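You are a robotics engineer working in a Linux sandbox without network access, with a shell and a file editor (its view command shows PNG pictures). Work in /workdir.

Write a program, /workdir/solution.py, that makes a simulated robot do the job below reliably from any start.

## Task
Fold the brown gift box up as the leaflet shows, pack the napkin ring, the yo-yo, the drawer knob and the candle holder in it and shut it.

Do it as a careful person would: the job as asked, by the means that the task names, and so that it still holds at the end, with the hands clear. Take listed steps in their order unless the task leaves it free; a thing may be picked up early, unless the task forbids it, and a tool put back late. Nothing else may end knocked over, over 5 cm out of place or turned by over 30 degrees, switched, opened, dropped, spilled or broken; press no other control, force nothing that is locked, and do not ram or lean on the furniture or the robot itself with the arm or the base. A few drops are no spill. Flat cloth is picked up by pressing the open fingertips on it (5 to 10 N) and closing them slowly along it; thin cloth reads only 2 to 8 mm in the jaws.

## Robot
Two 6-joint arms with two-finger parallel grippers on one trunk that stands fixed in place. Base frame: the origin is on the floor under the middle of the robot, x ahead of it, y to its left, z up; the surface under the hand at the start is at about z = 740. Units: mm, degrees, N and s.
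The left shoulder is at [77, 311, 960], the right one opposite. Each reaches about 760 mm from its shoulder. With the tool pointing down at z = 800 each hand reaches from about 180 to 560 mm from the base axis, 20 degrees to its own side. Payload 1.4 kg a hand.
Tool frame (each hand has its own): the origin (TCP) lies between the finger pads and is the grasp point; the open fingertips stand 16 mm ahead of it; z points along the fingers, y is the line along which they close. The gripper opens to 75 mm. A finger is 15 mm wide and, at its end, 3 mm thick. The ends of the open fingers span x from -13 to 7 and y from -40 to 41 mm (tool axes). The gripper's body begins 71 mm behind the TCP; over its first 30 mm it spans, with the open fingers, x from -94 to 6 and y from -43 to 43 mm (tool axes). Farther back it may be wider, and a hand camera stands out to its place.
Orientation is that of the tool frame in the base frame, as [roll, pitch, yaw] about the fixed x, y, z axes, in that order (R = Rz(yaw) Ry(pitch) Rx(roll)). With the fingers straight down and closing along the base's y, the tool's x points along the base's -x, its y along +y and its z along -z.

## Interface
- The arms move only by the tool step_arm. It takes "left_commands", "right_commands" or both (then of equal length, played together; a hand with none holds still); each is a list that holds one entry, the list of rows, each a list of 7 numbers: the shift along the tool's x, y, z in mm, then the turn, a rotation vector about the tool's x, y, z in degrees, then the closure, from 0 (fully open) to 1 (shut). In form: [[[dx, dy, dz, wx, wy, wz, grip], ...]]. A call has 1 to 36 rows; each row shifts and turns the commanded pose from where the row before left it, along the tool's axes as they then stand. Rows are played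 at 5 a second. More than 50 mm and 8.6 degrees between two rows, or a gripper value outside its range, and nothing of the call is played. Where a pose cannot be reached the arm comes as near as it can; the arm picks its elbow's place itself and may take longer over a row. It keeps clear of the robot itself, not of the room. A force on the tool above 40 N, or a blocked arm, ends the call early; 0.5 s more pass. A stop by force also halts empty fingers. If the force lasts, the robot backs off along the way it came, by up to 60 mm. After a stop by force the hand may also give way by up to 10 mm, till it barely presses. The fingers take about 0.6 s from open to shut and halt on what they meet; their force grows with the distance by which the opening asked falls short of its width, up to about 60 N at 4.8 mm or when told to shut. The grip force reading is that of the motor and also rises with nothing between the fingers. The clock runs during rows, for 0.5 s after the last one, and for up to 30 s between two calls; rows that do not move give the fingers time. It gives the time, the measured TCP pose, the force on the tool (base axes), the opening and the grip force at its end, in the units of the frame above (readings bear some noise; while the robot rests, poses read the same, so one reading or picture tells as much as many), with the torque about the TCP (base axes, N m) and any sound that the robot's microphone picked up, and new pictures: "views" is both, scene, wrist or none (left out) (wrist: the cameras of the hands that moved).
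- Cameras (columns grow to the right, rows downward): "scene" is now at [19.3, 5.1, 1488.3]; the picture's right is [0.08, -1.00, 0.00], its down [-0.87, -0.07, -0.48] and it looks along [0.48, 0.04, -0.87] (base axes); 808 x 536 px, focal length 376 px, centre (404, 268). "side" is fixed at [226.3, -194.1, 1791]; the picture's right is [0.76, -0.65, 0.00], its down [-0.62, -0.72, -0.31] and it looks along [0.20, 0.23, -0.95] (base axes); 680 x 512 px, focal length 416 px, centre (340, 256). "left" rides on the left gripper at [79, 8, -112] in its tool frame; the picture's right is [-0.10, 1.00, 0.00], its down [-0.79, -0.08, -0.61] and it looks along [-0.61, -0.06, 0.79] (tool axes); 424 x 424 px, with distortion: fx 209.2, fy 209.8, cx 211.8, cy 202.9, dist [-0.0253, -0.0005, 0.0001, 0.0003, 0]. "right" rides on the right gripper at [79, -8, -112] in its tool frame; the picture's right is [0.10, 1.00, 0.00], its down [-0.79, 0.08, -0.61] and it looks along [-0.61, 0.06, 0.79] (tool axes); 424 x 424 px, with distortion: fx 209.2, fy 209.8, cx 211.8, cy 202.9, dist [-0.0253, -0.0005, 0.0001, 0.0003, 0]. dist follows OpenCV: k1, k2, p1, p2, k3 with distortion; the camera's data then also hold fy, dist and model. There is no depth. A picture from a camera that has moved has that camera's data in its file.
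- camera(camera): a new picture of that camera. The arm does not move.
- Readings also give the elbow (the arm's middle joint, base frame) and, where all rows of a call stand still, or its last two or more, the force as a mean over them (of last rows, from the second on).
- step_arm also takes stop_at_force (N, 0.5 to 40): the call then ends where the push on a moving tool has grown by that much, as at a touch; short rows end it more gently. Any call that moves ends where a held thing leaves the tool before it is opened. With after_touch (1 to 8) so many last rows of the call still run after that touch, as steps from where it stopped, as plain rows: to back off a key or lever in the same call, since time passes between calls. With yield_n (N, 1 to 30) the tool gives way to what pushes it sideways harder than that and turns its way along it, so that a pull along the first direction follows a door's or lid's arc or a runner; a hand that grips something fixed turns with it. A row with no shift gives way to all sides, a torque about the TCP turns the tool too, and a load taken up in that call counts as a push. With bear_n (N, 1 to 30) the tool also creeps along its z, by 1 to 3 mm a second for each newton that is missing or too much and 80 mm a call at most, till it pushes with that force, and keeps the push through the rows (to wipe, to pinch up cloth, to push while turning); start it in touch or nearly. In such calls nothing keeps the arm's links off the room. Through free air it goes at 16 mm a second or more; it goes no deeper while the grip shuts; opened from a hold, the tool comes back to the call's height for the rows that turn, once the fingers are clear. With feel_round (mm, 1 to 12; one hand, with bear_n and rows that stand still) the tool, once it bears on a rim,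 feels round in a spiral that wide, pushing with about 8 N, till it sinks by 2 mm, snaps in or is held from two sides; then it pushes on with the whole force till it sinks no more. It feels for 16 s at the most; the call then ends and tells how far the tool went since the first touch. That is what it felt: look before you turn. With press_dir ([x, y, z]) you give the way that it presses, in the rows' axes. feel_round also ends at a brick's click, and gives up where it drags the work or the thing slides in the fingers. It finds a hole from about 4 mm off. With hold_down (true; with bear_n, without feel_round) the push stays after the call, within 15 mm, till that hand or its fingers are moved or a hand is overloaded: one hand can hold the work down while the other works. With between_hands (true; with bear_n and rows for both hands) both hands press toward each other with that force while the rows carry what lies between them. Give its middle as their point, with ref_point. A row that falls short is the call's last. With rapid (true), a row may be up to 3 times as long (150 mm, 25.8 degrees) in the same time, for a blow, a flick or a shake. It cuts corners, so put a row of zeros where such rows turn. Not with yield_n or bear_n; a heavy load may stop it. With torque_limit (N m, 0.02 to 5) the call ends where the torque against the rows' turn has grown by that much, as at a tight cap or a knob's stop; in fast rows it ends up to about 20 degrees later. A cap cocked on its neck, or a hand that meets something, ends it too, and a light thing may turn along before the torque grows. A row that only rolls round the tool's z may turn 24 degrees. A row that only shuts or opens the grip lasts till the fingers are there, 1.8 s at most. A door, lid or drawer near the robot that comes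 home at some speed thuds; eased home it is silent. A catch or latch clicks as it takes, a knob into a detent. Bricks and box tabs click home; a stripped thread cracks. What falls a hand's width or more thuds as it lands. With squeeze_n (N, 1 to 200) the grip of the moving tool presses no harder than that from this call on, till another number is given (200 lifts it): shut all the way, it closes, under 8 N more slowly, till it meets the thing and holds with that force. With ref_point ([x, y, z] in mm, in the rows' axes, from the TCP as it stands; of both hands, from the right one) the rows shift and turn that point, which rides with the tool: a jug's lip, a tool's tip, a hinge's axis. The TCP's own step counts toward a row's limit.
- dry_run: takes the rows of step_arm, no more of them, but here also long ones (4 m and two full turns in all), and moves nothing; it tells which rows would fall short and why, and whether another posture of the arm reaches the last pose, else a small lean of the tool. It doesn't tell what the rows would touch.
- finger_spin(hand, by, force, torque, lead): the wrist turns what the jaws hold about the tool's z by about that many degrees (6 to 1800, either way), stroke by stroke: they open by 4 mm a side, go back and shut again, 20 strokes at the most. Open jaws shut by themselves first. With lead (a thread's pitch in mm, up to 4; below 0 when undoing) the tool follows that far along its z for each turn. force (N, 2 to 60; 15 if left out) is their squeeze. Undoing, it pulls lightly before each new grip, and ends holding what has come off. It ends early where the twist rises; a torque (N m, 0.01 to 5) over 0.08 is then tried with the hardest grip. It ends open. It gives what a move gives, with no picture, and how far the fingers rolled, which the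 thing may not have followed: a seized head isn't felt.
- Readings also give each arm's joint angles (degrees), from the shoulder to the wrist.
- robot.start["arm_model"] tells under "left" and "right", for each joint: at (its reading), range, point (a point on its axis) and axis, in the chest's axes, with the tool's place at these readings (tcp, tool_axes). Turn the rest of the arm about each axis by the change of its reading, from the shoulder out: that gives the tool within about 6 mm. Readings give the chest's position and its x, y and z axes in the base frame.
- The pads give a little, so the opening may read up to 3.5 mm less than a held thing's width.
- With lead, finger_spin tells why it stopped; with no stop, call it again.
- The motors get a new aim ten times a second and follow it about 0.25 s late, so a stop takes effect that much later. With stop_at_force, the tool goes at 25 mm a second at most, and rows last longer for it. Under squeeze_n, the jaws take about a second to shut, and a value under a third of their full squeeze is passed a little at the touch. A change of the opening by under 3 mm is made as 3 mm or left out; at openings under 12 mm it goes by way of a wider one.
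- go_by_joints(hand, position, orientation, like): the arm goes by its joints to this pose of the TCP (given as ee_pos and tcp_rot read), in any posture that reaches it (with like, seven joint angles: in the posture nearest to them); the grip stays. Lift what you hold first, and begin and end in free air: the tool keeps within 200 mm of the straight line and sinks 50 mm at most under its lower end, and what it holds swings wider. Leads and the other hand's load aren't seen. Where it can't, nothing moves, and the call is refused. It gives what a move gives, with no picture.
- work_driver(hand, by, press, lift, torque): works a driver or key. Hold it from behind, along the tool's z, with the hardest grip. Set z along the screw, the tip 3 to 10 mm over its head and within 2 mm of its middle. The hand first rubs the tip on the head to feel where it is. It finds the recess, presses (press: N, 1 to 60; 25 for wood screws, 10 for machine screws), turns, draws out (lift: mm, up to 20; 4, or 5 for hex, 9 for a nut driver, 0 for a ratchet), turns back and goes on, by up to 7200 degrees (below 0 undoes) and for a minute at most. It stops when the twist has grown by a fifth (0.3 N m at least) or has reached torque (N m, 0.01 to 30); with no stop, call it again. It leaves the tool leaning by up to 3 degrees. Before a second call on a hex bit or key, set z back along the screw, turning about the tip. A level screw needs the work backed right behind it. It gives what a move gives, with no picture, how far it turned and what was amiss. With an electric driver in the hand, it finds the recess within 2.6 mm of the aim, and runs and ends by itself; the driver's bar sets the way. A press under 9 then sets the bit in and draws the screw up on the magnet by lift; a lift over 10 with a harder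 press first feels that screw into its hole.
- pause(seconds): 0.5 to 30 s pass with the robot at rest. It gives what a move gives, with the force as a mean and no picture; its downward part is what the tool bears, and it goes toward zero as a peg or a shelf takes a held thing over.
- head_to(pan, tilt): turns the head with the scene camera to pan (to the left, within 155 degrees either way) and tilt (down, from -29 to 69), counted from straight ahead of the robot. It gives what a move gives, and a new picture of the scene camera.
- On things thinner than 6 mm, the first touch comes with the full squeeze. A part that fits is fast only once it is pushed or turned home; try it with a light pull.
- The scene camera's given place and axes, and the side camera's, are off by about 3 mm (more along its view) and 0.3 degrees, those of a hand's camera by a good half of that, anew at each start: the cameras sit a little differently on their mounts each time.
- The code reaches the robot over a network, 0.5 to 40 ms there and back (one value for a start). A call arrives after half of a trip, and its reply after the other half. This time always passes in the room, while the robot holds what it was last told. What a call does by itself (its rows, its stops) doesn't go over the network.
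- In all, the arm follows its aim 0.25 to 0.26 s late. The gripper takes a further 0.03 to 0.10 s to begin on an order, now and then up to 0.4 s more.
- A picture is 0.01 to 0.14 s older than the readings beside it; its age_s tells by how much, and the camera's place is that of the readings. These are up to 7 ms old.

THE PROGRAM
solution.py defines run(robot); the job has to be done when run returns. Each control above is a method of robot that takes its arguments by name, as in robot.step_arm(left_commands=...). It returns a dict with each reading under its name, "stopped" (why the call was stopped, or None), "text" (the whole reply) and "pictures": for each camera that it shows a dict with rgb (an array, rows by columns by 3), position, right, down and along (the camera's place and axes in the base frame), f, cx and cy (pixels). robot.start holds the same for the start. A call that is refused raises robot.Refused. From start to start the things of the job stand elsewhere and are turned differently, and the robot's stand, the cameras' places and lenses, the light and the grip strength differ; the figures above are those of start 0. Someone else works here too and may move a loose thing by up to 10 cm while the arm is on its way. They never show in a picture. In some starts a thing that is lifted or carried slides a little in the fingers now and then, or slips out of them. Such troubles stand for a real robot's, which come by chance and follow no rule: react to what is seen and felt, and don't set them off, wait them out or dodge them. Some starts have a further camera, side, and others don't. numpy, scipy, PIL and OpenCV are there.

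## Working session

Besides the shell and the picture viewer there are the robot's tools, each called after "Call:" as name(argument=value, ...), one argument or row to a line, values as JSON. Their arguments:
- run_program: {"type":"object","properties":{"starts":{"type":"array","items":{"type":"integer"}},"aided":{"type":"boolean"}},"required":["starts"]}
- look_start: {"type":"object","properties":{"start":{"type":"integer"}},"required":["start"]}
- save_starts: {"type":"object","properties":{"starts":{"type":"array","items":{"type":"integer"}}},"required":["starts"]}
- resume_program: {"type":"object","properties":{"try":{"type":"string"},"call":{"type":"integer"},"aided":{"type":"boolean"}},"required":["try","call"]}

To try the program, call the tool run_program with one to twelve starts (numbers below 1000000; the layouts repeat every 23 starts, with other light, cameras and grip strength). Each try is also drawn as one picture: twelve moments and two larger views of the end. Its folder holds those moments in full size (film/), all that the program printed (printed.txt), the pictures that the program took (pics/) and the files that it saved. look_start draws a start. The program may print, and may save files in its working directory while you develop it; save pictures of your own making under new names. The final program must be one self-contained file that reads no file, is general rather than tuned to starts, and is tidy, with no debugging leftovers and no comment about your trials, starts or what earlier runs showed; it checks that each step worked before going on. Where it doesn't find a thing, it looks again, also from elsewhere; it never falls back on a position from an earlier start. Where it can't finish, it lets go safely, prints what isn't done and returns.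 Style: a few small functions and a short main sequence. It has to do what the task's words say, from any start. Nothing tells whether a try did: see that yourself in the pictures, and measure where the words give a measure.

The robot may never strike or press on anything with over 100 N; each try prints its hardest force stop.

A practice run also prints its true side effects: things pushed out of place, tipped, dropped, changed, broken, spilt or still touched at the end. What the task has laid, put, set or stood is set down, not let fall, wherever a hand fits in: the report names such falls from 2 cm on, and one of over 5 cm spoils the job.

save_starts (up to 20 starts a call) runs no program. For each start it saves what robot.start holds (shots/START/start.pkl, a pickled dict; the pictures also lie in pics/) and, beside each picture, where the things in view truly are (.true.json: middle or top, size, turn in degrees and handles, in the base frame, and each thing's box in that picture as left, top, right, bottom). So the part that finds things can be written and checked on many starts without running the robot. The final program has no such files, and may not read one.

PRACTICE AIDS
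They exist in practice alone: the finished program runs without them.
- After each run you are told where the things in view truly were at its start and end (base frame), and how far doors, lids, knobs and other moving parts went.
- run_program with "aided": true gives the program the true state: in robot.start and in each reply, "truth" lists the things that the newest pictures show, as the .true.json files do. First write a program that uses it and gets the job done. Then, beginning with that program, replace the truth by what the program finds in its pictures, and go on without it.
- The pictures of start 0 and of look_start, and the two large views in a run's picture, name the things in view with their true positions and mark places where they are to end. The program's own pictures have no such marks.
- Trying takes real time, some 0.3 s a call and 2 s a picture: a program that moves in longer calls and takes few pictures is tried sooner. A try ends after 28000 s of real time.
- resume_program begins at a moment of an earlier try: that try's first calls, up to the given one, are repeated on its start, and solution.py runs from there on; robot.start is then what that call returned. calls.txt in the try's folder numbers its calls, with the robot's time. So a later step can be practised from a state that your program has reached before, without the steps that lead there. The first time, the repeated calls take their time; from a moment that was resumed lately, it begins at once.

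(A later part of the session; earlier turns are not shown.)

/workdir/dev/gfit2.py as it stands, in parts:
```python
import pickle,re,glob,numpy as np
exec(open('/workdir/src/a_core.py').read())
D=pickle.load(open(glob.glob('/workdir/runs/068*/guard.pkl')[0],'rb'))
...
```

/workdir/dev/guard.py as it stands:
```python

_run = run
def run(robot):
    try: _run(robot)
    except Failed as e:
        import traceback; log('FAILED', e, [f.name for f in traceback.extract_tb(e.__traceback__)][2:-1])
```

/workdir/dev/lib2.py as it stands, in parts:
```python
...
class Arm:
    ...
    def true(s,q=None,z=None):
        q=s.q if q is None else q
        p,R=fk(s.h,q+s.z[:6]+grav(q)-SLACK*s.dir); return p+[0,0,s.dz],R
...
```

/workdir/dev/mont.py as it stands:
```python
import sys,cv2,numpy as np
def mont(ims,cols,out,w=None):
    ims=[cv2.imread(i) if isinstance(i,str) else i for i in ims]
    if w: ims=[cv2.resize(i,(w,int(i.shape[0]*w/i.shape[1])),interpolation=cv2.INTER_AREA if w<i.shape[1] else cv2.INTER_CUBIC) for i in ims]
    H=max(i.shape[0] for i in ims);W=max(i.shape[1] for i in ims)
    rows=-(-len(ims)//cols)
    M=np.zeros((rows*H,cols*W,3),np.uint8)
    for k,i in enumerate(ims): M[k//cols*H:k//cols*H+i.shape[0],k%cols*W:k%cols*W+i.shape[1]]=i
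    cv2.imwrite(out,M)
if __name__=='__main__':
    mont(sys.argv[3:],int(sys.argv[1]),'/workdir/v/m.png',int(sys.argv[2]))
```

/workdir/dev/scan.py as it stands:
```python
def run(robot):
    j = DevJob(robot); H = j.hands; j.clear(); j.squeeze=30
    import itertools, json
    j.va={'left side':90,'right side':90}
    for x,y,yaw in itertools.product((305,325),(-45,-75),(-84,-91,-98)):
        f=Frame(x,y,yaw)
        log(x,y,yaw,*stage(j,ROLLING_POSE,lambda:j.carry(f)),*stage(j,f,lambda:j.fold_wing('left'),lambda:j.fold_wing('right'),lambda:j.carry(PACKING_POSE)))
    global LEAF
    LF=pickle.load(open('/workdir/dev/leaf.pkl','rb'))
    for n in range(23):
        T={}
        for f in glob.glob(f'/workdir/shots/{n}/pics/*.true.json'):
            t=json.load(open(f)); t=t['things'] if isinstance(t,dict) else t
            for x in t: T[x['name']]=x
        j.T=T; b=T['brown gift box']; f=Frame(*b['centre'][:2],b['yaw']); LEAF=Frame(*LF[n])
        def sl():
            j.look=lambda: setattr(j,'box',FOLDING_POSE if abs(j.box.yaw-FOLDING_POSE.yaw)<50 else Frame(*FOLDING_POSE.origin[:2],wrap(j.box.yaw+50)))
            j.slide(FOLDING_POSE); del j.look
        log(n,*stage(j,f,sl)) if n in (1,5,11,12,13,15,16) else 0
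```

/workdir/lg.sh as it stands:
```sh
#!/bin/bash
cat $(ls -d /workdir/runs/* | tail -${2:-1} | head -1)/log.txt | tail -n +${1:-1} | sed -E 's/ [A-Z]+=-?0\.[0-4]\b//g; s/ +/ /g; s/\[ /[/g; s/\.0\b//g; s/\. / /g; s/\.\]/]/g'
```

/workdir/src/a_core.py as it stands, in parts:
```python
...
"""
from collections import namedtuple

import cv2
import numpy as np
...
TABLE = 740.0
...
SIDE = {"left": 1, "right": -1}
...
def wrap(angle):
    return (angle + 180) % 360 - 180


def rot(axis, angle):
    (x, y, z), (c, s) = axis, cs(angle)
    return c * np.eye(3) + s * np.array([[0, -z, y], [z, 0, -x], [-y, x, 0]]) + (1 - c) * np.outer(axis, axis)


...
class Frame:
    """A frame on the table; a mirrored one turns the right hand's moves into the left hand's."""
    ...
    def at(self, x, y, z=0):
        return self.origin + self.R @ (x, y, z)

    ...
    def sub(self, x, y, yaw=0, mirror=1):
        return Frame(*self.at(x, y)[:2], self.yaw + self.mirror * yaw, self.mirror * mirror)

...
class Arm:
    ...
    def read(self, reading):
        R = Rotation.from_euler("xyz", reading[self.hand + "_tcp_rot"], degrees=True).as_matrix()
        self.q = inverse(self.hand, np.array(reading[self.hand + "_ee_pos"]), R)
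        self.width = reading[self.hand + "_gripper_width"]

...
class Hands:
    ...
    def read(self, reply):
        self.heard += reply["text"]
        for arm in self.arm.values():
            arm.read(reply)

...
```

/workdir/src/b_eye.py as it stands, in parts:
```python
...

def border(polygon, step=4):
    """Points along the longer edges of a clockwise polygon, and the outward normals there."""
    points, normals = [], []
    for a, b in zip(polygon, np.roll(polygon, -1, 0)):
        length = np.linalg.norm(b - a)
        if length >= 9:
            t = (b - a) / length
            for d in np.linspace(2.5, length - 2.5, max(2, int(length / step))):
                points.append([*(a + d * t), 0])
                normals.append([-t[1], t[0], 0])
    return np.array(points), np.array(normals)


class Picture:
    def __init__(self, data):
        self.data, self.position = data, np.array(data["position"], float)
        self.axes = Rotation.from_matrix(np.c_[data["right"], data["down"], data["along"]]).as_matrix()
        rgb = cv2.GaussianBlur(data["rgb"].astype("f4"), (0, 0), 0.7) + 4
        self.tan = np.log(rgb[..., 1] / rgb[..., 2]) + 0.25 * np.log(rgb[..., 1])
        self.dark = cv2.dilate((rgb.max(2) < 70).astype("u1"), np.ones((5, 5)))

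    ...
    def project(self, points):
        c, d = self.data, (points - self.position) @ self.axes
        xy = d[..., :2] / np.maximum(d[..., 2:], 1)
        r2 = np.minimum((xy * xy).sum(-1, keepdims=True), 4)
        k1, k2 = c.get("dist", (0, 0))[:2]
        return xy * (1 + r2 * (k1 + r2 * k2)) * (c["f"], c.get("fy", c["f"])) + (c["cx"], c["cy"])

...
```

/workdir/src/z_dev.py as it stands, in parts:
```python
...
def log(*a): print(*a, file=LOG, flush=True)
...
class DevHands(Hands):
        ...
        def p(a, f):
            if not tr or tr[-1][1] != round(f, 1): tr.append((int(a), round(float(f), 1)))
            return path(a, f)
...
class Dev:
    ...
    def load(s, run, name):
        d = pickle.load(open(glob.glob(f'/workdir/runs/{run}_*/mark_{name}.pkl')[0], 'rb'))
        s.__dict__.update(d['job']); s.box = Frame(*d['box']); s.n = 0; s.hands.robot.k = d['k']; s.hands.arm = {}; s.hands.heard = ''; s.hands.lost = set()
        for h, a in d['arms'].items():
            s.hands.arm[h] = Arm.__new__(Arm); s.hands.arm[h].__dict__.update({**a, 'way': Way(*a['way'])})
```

```bash
cd /workdir; for k in 3 2 1; do echo ==; ./lg.sh 1 $k | grep -vE 'crank|calib|steer|hover error|candle|yo-yo|napkin|knob' | grep -B1 -E 'MARK|FAIL|TEXT|STOP' | grep -v '^--' | cut -c1-220; done
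```

```text
==
 #4 [280, 52, 741] -119 0 
MARK parked call 73
 #6 [380, -99, 742] -94 0 
MARK placed call 127
 #8 [379, -99, 742] -94 0 RS=11
MARK creased call 159
 #10 [378, -99, 741] -94 0 RBE=-2 RFE=-2 RS=81
MARK sides call 223
 TEXT ['hover', 'hover'] ['stopped in row 6 (left hand): the force on the tool passed its limit at 40 N (the readings are from after the stop); the commanded pose is now the measured one']
438 l hover<hover [-115 -95 3] e [-7 -10 63] F [-1 0 1] w0 STOP
FAILED an arm was stopped ['script', '<lambda>', 'fold_ears', 'push_ear', 'travel', 'hover', 'hover', 'move', 'play', 'play']
==
 #0 [426, -241, 741] 86 0 
 TEXT ['rise', 'travel'] ['stopped in row 6 (right hand): the held thing left the tool; the commanded pose is now the measured one']
101 r rise<travel [-56 -254 70] e [2 -2 -5] F [0 -2 -2] w0 STOP
FAILED an arm was stopped ['script', '<lambda>', 'park', 'move_thing', 'travel', 'rise', 'move', 'play', 'play']
==
 #5 [408, -135, 741] -64 0 
MARK parked call 89
 #7 [374, -97, 742] -95 0 
MARK placed call 143
 #9 [374, -97, 742] -95 0 RS=12
MARK creased call 175
 #11 [374, -97, 741] -95 0 RS=77
MARK sides call 232
 TEXT ['hover', 'hover'] ['stopped in row 8 (left hand): the force on the tool passed its limit at 46 N (the readings are from after the stop); the commanded pose is now the measured one']
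449 l hover<hover [-114 -96 -1] e [-6 -11 59] F [-0 0 5] w0 STOP
FAILED an arm was stopped ['script', '<lambda>', 'fold_ears', 'push_ear', 'travel', 'hover', 'hover', 'move', 'play', 'play']
```

```bash
cd /workdir && cat > dev/v2.py <<'E'
import sys,pickle,glob,cv2,numpy as np
sys.path.insert(0,'dev')
from mont import mont
exec(open('src/a_core.py').read()); exec(open('src/b_eye.py').read())
ims=[]
for f in ['075_start9/snap011','075_start12/snap010','069_start1/snap013','069_start1/snap016','073_start1/snap008','073_start1/snap029','074_start1/snap008']:
    r=pickle.load(open(f'runs/{f}_scene.pkl','rb')); p=Picture(r['pictures']['scene'])
    t=r['truth']; t=t['things'] if isinstance(t,dict) else t
    b=[x for x in t if x['name']=='brown gift box'][0]; B=Frame(*b['centre'][:2],b['yaw'])
    gx,gy=np.meshgrid(np.arange(-150,150,1.35),np.arange(300,-170,-1.35))
    P=B.origin+np.stack([gx,gy,gx*0+3],-1)@B.R.T
    rgb=cv2.remap(p.data['rgb'],(p.project(P)-.5).astype('f4'),None,cv2.INTER_CUBIC)
    L=np.log(cv2.GaussianBlur(rgb.astype('f4'),(0,0),1)+4)
    g=lambda a,k:cv2.cvtColor(np.clip((a-np.median(a[:20]))*k+80,0,255).astype('u1'),cv2.COLOR_GRAY2BGR)
    ims.append(np.vstack([rgb[...,::-1],g(L[...,1]-L[...,2],500),g(L[...,0]-L[...,2],350)]))
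mont(ims,7,'v/m.png')
E
python3 dev/v2.py
```

```text
(no output)
```

View /workdir/v/m.png

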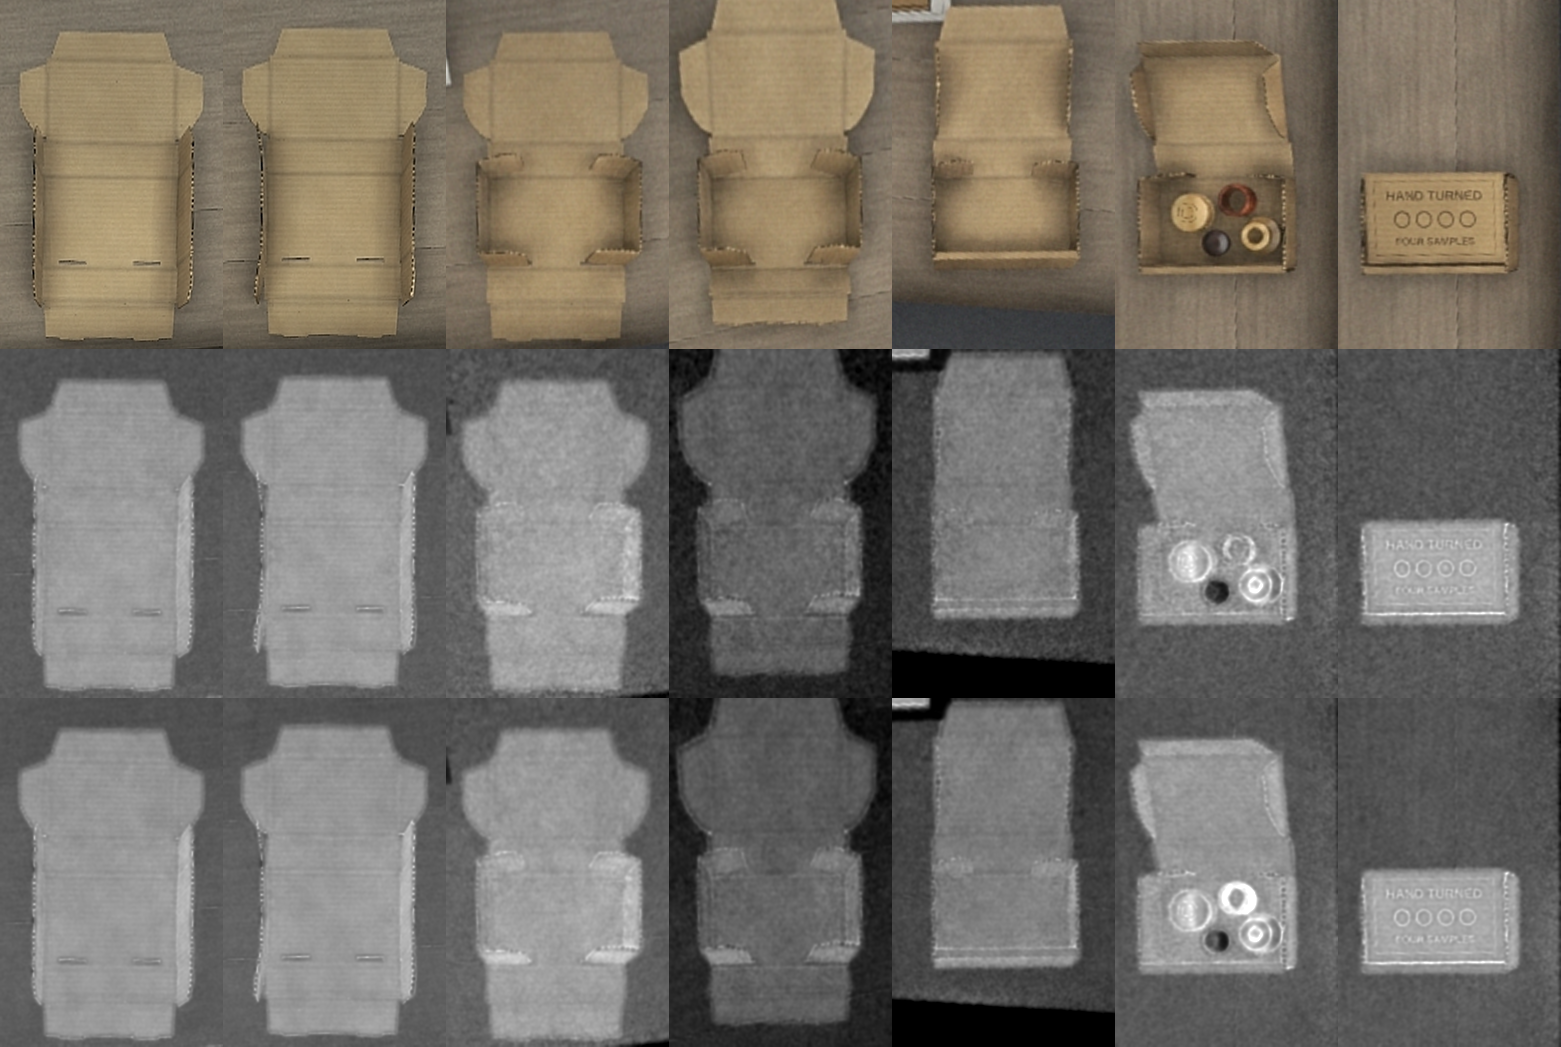

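```bash
cd /workdir && cat > dev/v3.py <<'E'
import sys,pickle,glob,cv2,json,numpy as np
sys.path.insert(0,'dev')
from mont import mont
exec(open('src/a_core.py').read()); exec(open('src/b_eye.py').read())
N=['napkin ring','yo-yo','drawer knob','candle holder']
def crop(p,c,half,step):
    gy,gx=np.meshgrid(np.arange(half,-half,-step),np.arange(half,-half,-step))
    return cv2.remap(p.data['rgb'],(p.project(np.stack([gx+c[0],gy+c[1],gx*0+754],-1))-.5).astype('f4'),None,cv2.INTER_CUBIC)
S={n:[] for n in N+['card']}; ims={n:[] for n in N}
def feat(rgb): L=np.log(rgb.astype('f4')+4); return np.stack([L[...,0]-L[...,1],L[...,1]-L[...,2],L[...,1]],-1)
r=np.hypot(*np.mgrid[-50:50,-50:50])
for k in range(23):
    s=pickle.load(open(f'shots/{k}/start.pkl','rb')); p=Picture(s['pictures']['scene'])
    t=json.load(open(glob.glob(f'shots/{k}/pics/*scene.true.json')[0])); t=t['things'] if isinstance(t,dict) else t
    for x in t:
        if x['name'] in N:
            im=crop(p,x['centre'],50,1); F=feat(im); bg=np.median(F[(r>36)&(r<48)],0)
            if bg[0]<.08: continue
            ims[x['name']].append(im[...,::-1]); S[x['name']].append(np.r_[F[r<5].mean(0)-bg,F[(r>10)&(r<15)].mean(0)-bg,F[(r>17)&(r<21)].mean(0)-bg,bg])
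for n in N:
    print(n,len(S[n])); print(np.percentile(S[n],[10,50,90],axis=0).round(2))
top=np.vstack([np.hstack((ims[n]+[ims[n][0]*0]*16)[:16]) for n in N])
W=[]
for f in sorted(glob.glob('runs/075_start9/snap00*_[lr]*.pkl')+glob.glob('runs/075_start13/snap00*_[lr]*.pkl')):
    r_=pickle.load(open(f,'rb')); W.append(cv2.resize(list(r_['pictures'].values())[0]['rgb'][...,::-1],(266,266),interpolation=cv2.INTER_AREA))
W=np.hstack(W[:6]); W=np.pad(W,((0,0),(0,1600-W.shape[1]),(0,0)))
cv2.imwrite('v/m.png',np.vstack([top,W]))
E
python3 dev/v3.py
```

```text
napkin ring 17
[[ 0.02  0.01 -0.76  0.25  0.09 -0.96  0.28  0.09 -0.95  0.09  0.13  4.46]
 [ 0.07  0.03 -0.63  0.33  0.12 -0.79  0.39  0.17 -0.86  0.11  0.16  4.67]
 [ 0.11  0.06 -0.46  0.38  0.18 -0.57  0.44  0.2  -0.56  0.16  0.18  4.78]]
yo-yo 20
[[-0.02  0.01 -0.09  0.02  0.1  -0.02  0.    0.06  0.11  0.09  0.14  4.31]
 [ 0.08  0.25  0.27  0.07  0.22  0.34  0.06  0.2   0.28  0.13  0.17  4.61]
 [ 0.11  0.28  0.39  0.08  0.24  0.42  0.08  0.24  0.42  0.15  0.2   4.74]]
drawer knob 17
[[-0.03 -0.12 -0.73  0.02 -0.08 -0.76 -0.02 -0.06 -0.51  0.09  0.13  4.56]
 [-0.   -0.1  -0.41  0.04 -0.06 -0.63  0.03 -0.02 -0.47  0.12  0.16  4.72]
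 [ 0.06 -0.07 -0.11  0.07 -0.02 -0.49  0.04 -0.01 -0.37  0.16  0.19  4.84]]
candle holder 18
[[ 0.05  0.19 -0.65  0.08  0.25 -0.13  0.07  0.2  -0.    0.1   0.14  4.59]
 [ 0.11  0.34 -0.25  0.1   0.29 -0.02  0.08  0.21  0.12  0.12  0.17  4.69]
 [ 0.18  0.49  0.29  0.12  0.37  0.18  0.09  0.25  0.27  0.16  0.19  4.78]]
```

View /workdir/v/m.png

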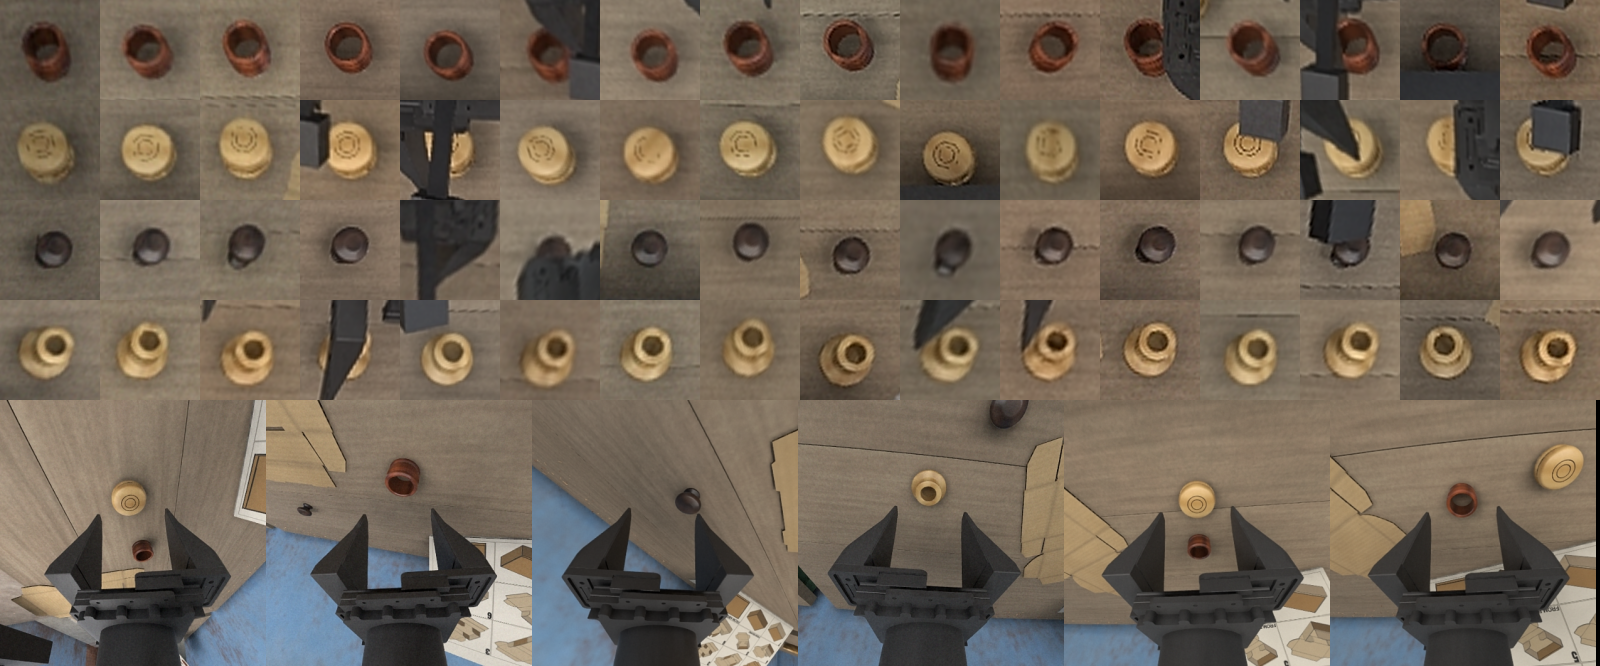

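```bash
cd /workdir && python3 - <<'E'
p='src/b_eye.py'; s=open(p).read()
s=s.replace('''def border(polygon''','''def band(near, far, near_width, far_width):
    return [(near_width, near), (far_width, far), (-far_width, far), (-near_width, near)][::1 if far > near else -1]


# Each panel's parent and its corners, anticlockwise from one end of its hinge to the other.
PANELS = {"floor": (None, band(-61.5, 61.5, 91.5, 91.5)),
          "front wall": ("floor", band(-61.5, -106.5, 93, 93)),
          "wall top": ("front wall", band(-106.5, -113.5, 88.3, 88.3)),
          "inner wall": ("wall top", band(-113.5, -156, 88.3, 85.7)),
          "back wall": ("floor", band(61.5, 106.5, 93, 93)),
          "lid": ("back wall", band(106.5, 220, 87, 87)),
          "flap": ("lid", band(220, 256.7, 82, 70.5))}
PANELS.update({f"{hand} {name}": (parent.format(hand), [(-s * x, y) for x, y in corners[::-s]])
               for hand, s in SIDE.items() for name, parent, corners in (
    ("side", "floor", [(91.5, -58.2), (136.5, -58.2), (136.5, 58.2), (91.5, 58.2)]),
    ("back ear", "{} side", [(135, 58.2), (135, 93), (125, 111.7), (95, 111.7), (95, 58.2)]),
    ("front ear", "{} side", [(95, -58.2), (95, -116.3), (125.5, -116.3), (135, -96.5), (135, -58.2)]),
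    ("wing", "lid", [(87, 111), (100, 117.7), (113, 131.7), (124, 153.5), (124, 198.7), (87, 212.7)]))})


@lru_cache(4096)
def slab(name, *angles):
    """The corners of both faces of a panel, its own hinge and those of its parents being at these angles."""
    points = np.array([(x, y, z) for x, y in PANELS[name][1] for z in (0, 3.0)])
    for angle in angles:
        name, corners = PANELS[name]
        a, b = np.array([(*corners[0], 1.5), (*corners[-1], 1.5)])
        points = a + (points - a) @ rot((a - b) / np.linalg.norm(a - b), -angle)
    return points


def chain(name, folds):
    return (folds[name], *chain(PANELS[name][0], folds)) if PANELS[name][0] else ()


def ramp(value, low, high):
    return np.clip((value - low) / (high - low), 0, 1)


def border(polygon''')
s=s.replace('''        self.dark = cv2''','''        self.colour = np.log(rgb) @ np.array([[1, 0, 0], [-1, 1, 1], [0, -1, 0]], "f4")  # red, yellow, light
        self.dark = cv2''')
s+='''

class TopView:
    """A picture redrawn as a map of a level plane, one pixel a millimetre, in colours relative to the table's."""

    def __init__(self, picture, low, high, height):
        self.low, self.eye, self.height = np.array(low, float), picture.position, TABLE + height
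        x, y = np.meshgrid(np.arange(low[0], high[0]), np.arange(low[1], high[1]))
        pixels = picture.project(np.dstack([x, y, np.full(x.shape, self.height)])).astype("f4") - 0.5
        colour = cv2.remap(picture.colour, pixels, None, cv2.INTER_LINEAR)
        sample = colour[::5, ::5][colour[::5, ::5, 2] > 3.9]
        counts, edges = np.histogram(sample[:, 0] + sample[:, 1], 100, (0, 1))
        usual = edges[np.convolve(counts, np.hanning(9), "same").argmax()]
        self.colour = colour - np.median(sample[abs(sample[:, 0] + sample[:, 1] - usual) < 0.06], 0)
        self.warm = self.colour[..., 0] + self.colour[..., 1]
        self.grey = np.maximum(ramp(-self.warm, 0.1, 0.2), colour[..., 2] < 1)

    def pixels(self, points):
        share = (self.eye[2] - self.height) / (self.eye[2] - points[..., 2:])
        return self.eye[:2] + (points - self.eye)[..., :2] * share - self.low

    def draw(self, box, folds):
        """The box as it would be seen: 1 on its panels and 2 along their edges."""
        canvas = np.zeros(self.warm.shape, "u1")
        for points in sorted((slab(name, *chain(name, folds)) for name in PANELS), key=lambda p: p[:, 2].mean()):
            hull = cv2.convexHull((8 * self.pixels(box.origin + points @ box.R.T)).astype("i4"))
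            cv2.fillConvexPoly(canvas, hull, 1, shift=3)
            cv2.polylines(canvas, [hull], True, 2, shift=3)
        return canvas


class BoxView(TopView):
    """Finds the box by the card's colour and the edges of its panels."""

    def __init__(self, picture):
        super().__init__(picture, (80, -560), (880, 480), 3)
        contrast = np.clip(np.median(self.warm[self.warm > 0.14]), 0.16, 0.35)
        self.card = ((ramp(self.warm, 0, contrast) - 0.5) * (1 - 0.8 * self.grey)).astype("f4")
        light = self.colour[..., 2]
        lines = cv2.GaussianBlur(np.hypot(cv2.Sobel(light, -1, 1, 0), cv2.Sobel(light, -1, 0, 1)), (0, 0), 1.2)
        self.lines = ramp(lines - cv2.blur(lines, (17, 17)), -0.1, 0.15) - 0.45

    def score(self, box, folds):
        canvas = self.draw(box, folds)
        x, y, w, h = cv2.boundingRect(canvas)
        part = np.s_[y:y + h, x:x + w]
        return self.card[part][canvas[part] > 0].sum() + 2 * self.lines[part][canvas[part] > 1].sum()

    def agreement(self, box, folds):
        """The share of the box's outline that has card just inside it and none just outside."""
        shape = np.minimum(self.draw(box, folds), 1)
        inside, outside = (cv2.distanceTransform(s, cv2.DIST_L2, 3) for s in (shape, 1 - shape))
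        inside, outside = self.card[abs(inside - 5) < 1], self.card[abs(outside - 5) < 1]
        return min(np.r_[inside[abs(inside) > 0.11] > 0, 0].mean(), np.r_[outside < 0.1, 0].mean())

    def search(self, folds, near, yaws):
        """The pose anywhere on the table at which the box covers the most card."""
        small, found = cv2.resize(self.card, None, fx=0.25, fy=0.25, interpolation=cv2.INTER_AREA), []
        for yaw in yaws:
            shape = np.minimum(self.draw(Frame(*near, yaw), folds), 1)[2::4, 2::4]
            x, y, w, h = cv2.boundingRect(shape)
            match = cv2.matchTemplate(np.pad(small, 20), shape[y:y + h, x:x + w].astype("f4"), cv2.TM_CCORR)
            _, best, _, corner = cv2.minMaxLoc(match)
            found.append((best, *(near + 4 * (np.array(corner) - (x + 20, y + 20))), yaw))
        return Frame(*max(found)[1:])

    def settle(self, box, folds, steps):
        """The best pose near the given one."""
        best = self.score(box, folds)
        for step in steps:
            for _ in range(12):
                moves = [box.sub(*(d * step * np.array(axis))) for axis in np.diag([1, 1, 0.4]) for d in (1, -1)]
                scores = [self.score(move, folds) for move in moves]
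                if max(scores) <= best:
                    break
                best, box = max(scores), moves[np.argmax(scores)]
        return box

    def fit(self, box, expected, free):
        """The best pose near the given one, and the best angles of the free hinges."""
        folds = dict(expected)
        for span, stride, steps in ((120, 5, (6, 3)), (120, 4, (2, 1)), (4, 1, (1, 0.5))):
            for name in free:
                angles = [a for a in folds[name] + np.arange(-span, span + 1, stride) if -5 <= a <= 125]
                folds[name] = max(angles, key=lambda a: self.score(box, {**folds, name: a}) - 0.3 * abs(a - expected[name]))
            box = self.settle(box, folds, steps)
        return box, folds
'''
open(p,'w').write(s)
p='src/a_core.py'; s=open(p).read()
s=s.replace("from collections import namedtuple\n","from collections import namedtuple\nfrom functools import lru_cache\n")
open(p,'w').write(s)
E
cat > dev/vdata.py <<'E'
import sys,pickle,glob,cv2,json,time,re,numpy as np
sys.path.insert(0,'/workdir/dev')
from mont import mont
exec(open('/workdir/src/a_core.py').read()); exec(open('/workdir/src/b_eye.py').read())
np.set_printoptions(precision=1,suppress=True,linewidth=200)
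def truth(r):
    t=r['truth']; t=t['things'] if isinstance(t,dict) else t
    return {x['name'].replace('brown gift box ', '').replace('brown gift ', '').replace('lid wing','wing').replace('lid flap','flap'): x for x in t}
def scenes(runs):
    """(file, picture, box, folds) with unseen angles carried over from other snapshots"""
    F={n:0 for n in PANELS if n!='floor'}
    for run in runs:
        for f in sorted(glob.glob(f'/workdir/runs/{run}/snap*.pkl')):
            r=pickle.load(open(f,'rb')); T=truth(r); seen={n:t['now'] for n,t in T.items() if 'now' in t}; F={**F,**seen}
            if 'scene' in r['pictures'] and 'box' in T and T['box']['tilt']<3:
                yield f[14:-10],Picture(r['pictures']['scene']),Frame(*T['box']['centre'][:2],T['box']['yaw']),F,seen,T
def overlay(v,p,box,folds,half=290,size=390):
    c=v.draw(box,folds); im=np.clip(np.exp(v.colour@np.array([[0,0,1],[-1,0,0],[1,1,1]],'f4'))*120,0,255).astype('u1'); im[c==2]=(255,0,0)
    x,y=(box.at(0,45)[:2]-v.low).astype(int); im=np.pad(im,((half,half),(half,half),(0,0)))[y+70:y+2*half-70,x+70:x+2*half-70]
    return cv2.resize(im.transpose(1,0,2)[::-1,::-1],(size,size),interpolation=cv2.INTER_AREA)
E
cat > dev/v4.py <<'E'
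exec(open('/workdir/dev/vdata.py').read())
flat={n:0 for n in PANELS if n!='floor'}
for k in range(23):
    s=pickle.load(open(f'shots/{k}/start.pkl','rb')); p=Picture(s['pictures']['scene']); t0=time.time()
    T=truth({'truth':json.load(open(glob.glob(f'shots/{k}/pics/*scene.true.json')[0]))})
    if 'box' not in T: continue
    v=BoxView(p); b=v.search(flat,(480,-40),range(0,360,5)); b,_=v.fit(b,flat,[])
    print(k,np.r_[b.origin[:2]-T['box']['centre'][:2],wrap(b.yaw-T['box']['yaw'])],f'{v.agreement(b,flat):.2f} {time.time()-t0:.1f}s',end=' | ')
E
python3 dev/v4.py
```

```text
0 [-2.6  2.2  0.2] 0.99 0.5s | 1 [0.  0.8 0.4] 0.97 0.4s | 2 [0.8 4.4 0.4] 1.00 0.3s | 3 [-3.9 -1.5 -0.4] 0.95 0.3s | 4 [1.  2.1 0.6] 0.98 0.3s | 5 [-6.4  1.5  0.2] 0.95 0.3s | 6 [-89.   65.9  76.6] 0.22 0.3s | 7 [-10.3  -3.5   0.6] 0.90 0.3s | 8 [-0.1  2.6  0.4] 0.96 0.3s | 9 [ 0.5  0.3 -0.2] 0.95 0.3s | 10 [ 4.7  0.4 -0.4] 1.00 0.3s | 11 [-9.4 -0.7  0.8] 0.95 0.3s | 12 [ 4.8  2.4 -0.2] 0.98 0.3s | 13 [ 0.8 -0.9 -0.4] 0.99 0.4s | 14 [ -34.  -157.1  -66.2] 0.04 0.3s | 15 [  -8.7 -146.    64.2] 0.13 0.3s | 16 [-2.1 -2.5 -0.8] 0.95 0.3s | 17 [ 1.9 -5.2 -0.4] 0.93 0.3s | 18 [0.8 4.4 0. ] 0.94 0.3s | 19 [-3.7 -1.7 -0.2] 0.93 0.3s | 20 [-75.2 163.9  86.8] 0.19 0.3s | 21 [-11.  -89.1  19.6] 0.27 0.3s | 22 [ 2.3 -0.  -0.8] 0.84 0.3s | 
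```

```bash
cd /workdir && cat > dev/v5.py <<'E'
exec(open('/workdir/dev/vdata.py').read())
flat={n:0 for n in PANELS if n!='floor'}; ims=[]
for k in (6,14,15,20,21,11,7,5):
    s=pickle.load(open(f'shots/{k}/start.pkl','rb')); p=Picture(s['pictures']['scene']); t0=time.time()
    v=BoxView(p); ims.append(cv2.cvtColor(cv2.resize(((v.card+.5)*255).astype('u1').T[::-1,::-1],None,fx=.37,fy=.37,interpolation=cv2.INTER_AREA),cv2.COLOR_GRAY2BGR))
mont(ims,4,'v/m.png')
E
python3 dev/v5.py
```

```text
(no output)
```

View /workdir/v/m.png

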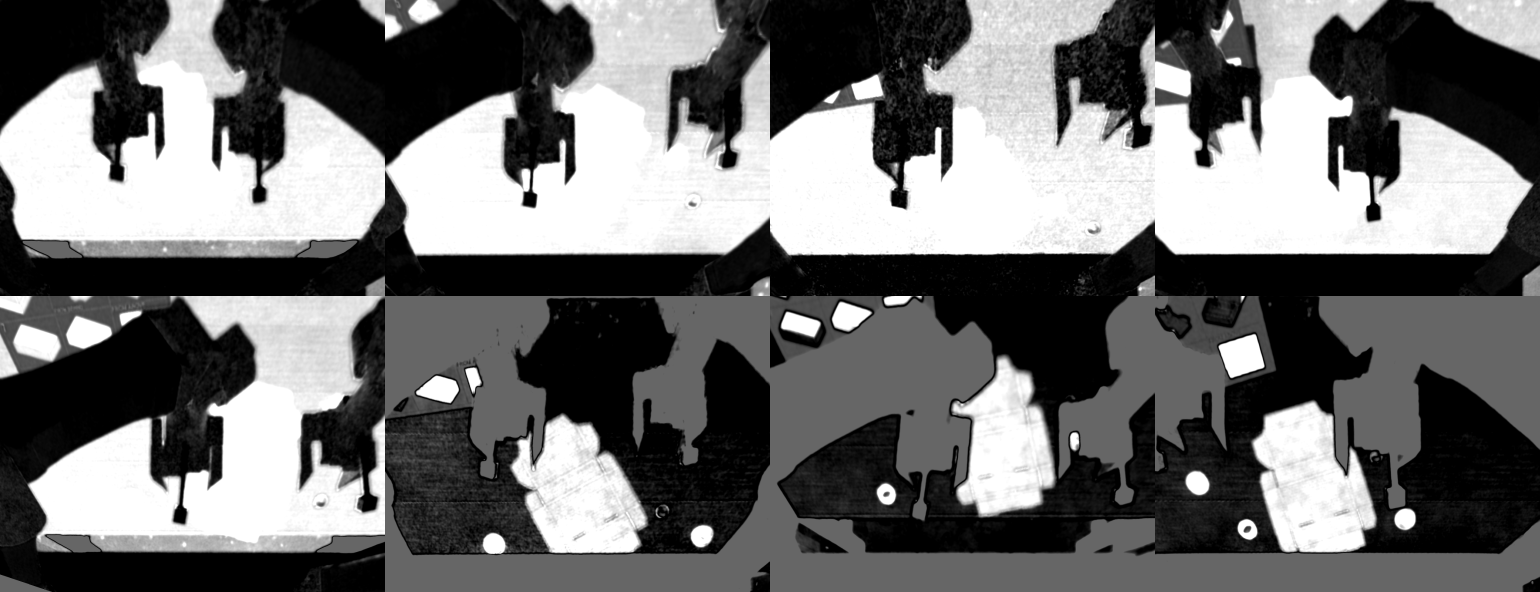

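```bash
cd /workdir && ls && wc -l src/* dev/* && cat mk.sh vr.sh lg.sh
```

```text
__pycache__
ck.sh
dev
lg.sh
mk.sh
pics
runs
shots
solution.py
src
start0
stats.py
v
vr.sh
   331 src/a_core.py
   213 src/b_eye.py
   345 src/c_task.py
    31 src/y_job.py
   112 src/z_dev.py
   147 dev/calfit.pkl
    26 dev/e1.py
    23 dev/e10.py
    14 dev/e11.py
    19 dev/e2.py
    29 dev/e3.py
    15 dev/e4.py
     8 dev/e5.py
    14 dev/e6.py
    17 dev/e7.py
    19 dev/e8.py
    24 dev/e9.py
     2 dev/f1.py
     5 dev/f2.py
     7 dev/f3.py
    25 dev/fake.py
    22 dev/g1.py
    18 dev/g2.py
    41 dev/gfit.py
    22 dev/gfit2.py
     6 dev/guard.py
    44 dev/kin.py
     3 dev/leaf.pkl
    22 dev/leaf.py
    40 dev/lib0.py
   152 dev/lib1.py
   194 dev/lib2.py
    11 dev/mont.py
    19 dev/packopt.py
     5 dev/pre.py
    78 dev/prim.py
    19 dev/scan.py
     7 dev/scanlib.py
    15 dev/show.py
    24 dev/t1.py
    13 dev/t10.py
    38 dev/t2.py
    26 dev/t3.py
    17 dev/t4.py
    17 dev/t5.py
    40 dev/t6.py
    14 dev/t7.py
    27 dev/t8.py
    14 dev/t9.py
    16 dev/top.py
     2 dev/v1.py
    16 dev/v2.py
    27 dev/v3.py
     8 dev/v4.py
     6 dev/v5.py
    20 dev/vdata.py
    41 dev/vis0.py
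  2510 total
#!/bin/bash
cd /workdir; cat src/[a-c]_*.py src/z_dev.py src/y_job.py "$@" dev/guard.py > solution.py; python3 -m py_compile solution.py
#!/bin/bash
mkdir -p /tmp/vr; cd /tmp/vr; python3 -c "
exec(open('/workdir/solution.py').read())
run(Virtual(${1:-3}))"; cat log.txt
#!/bin/bash
cat $(ls -d /workdir/runs/* | tail -${2:-1} | head -1)/log.txt | tail -n +${1:-1} | sed -E 's/ [A-Z]+=-?0\.[0-4]\b//g; s/ +/ /g; s/\[ /[/g; s/\.0\b//g; s/\. / /g; s/\.\]/]/g'
```

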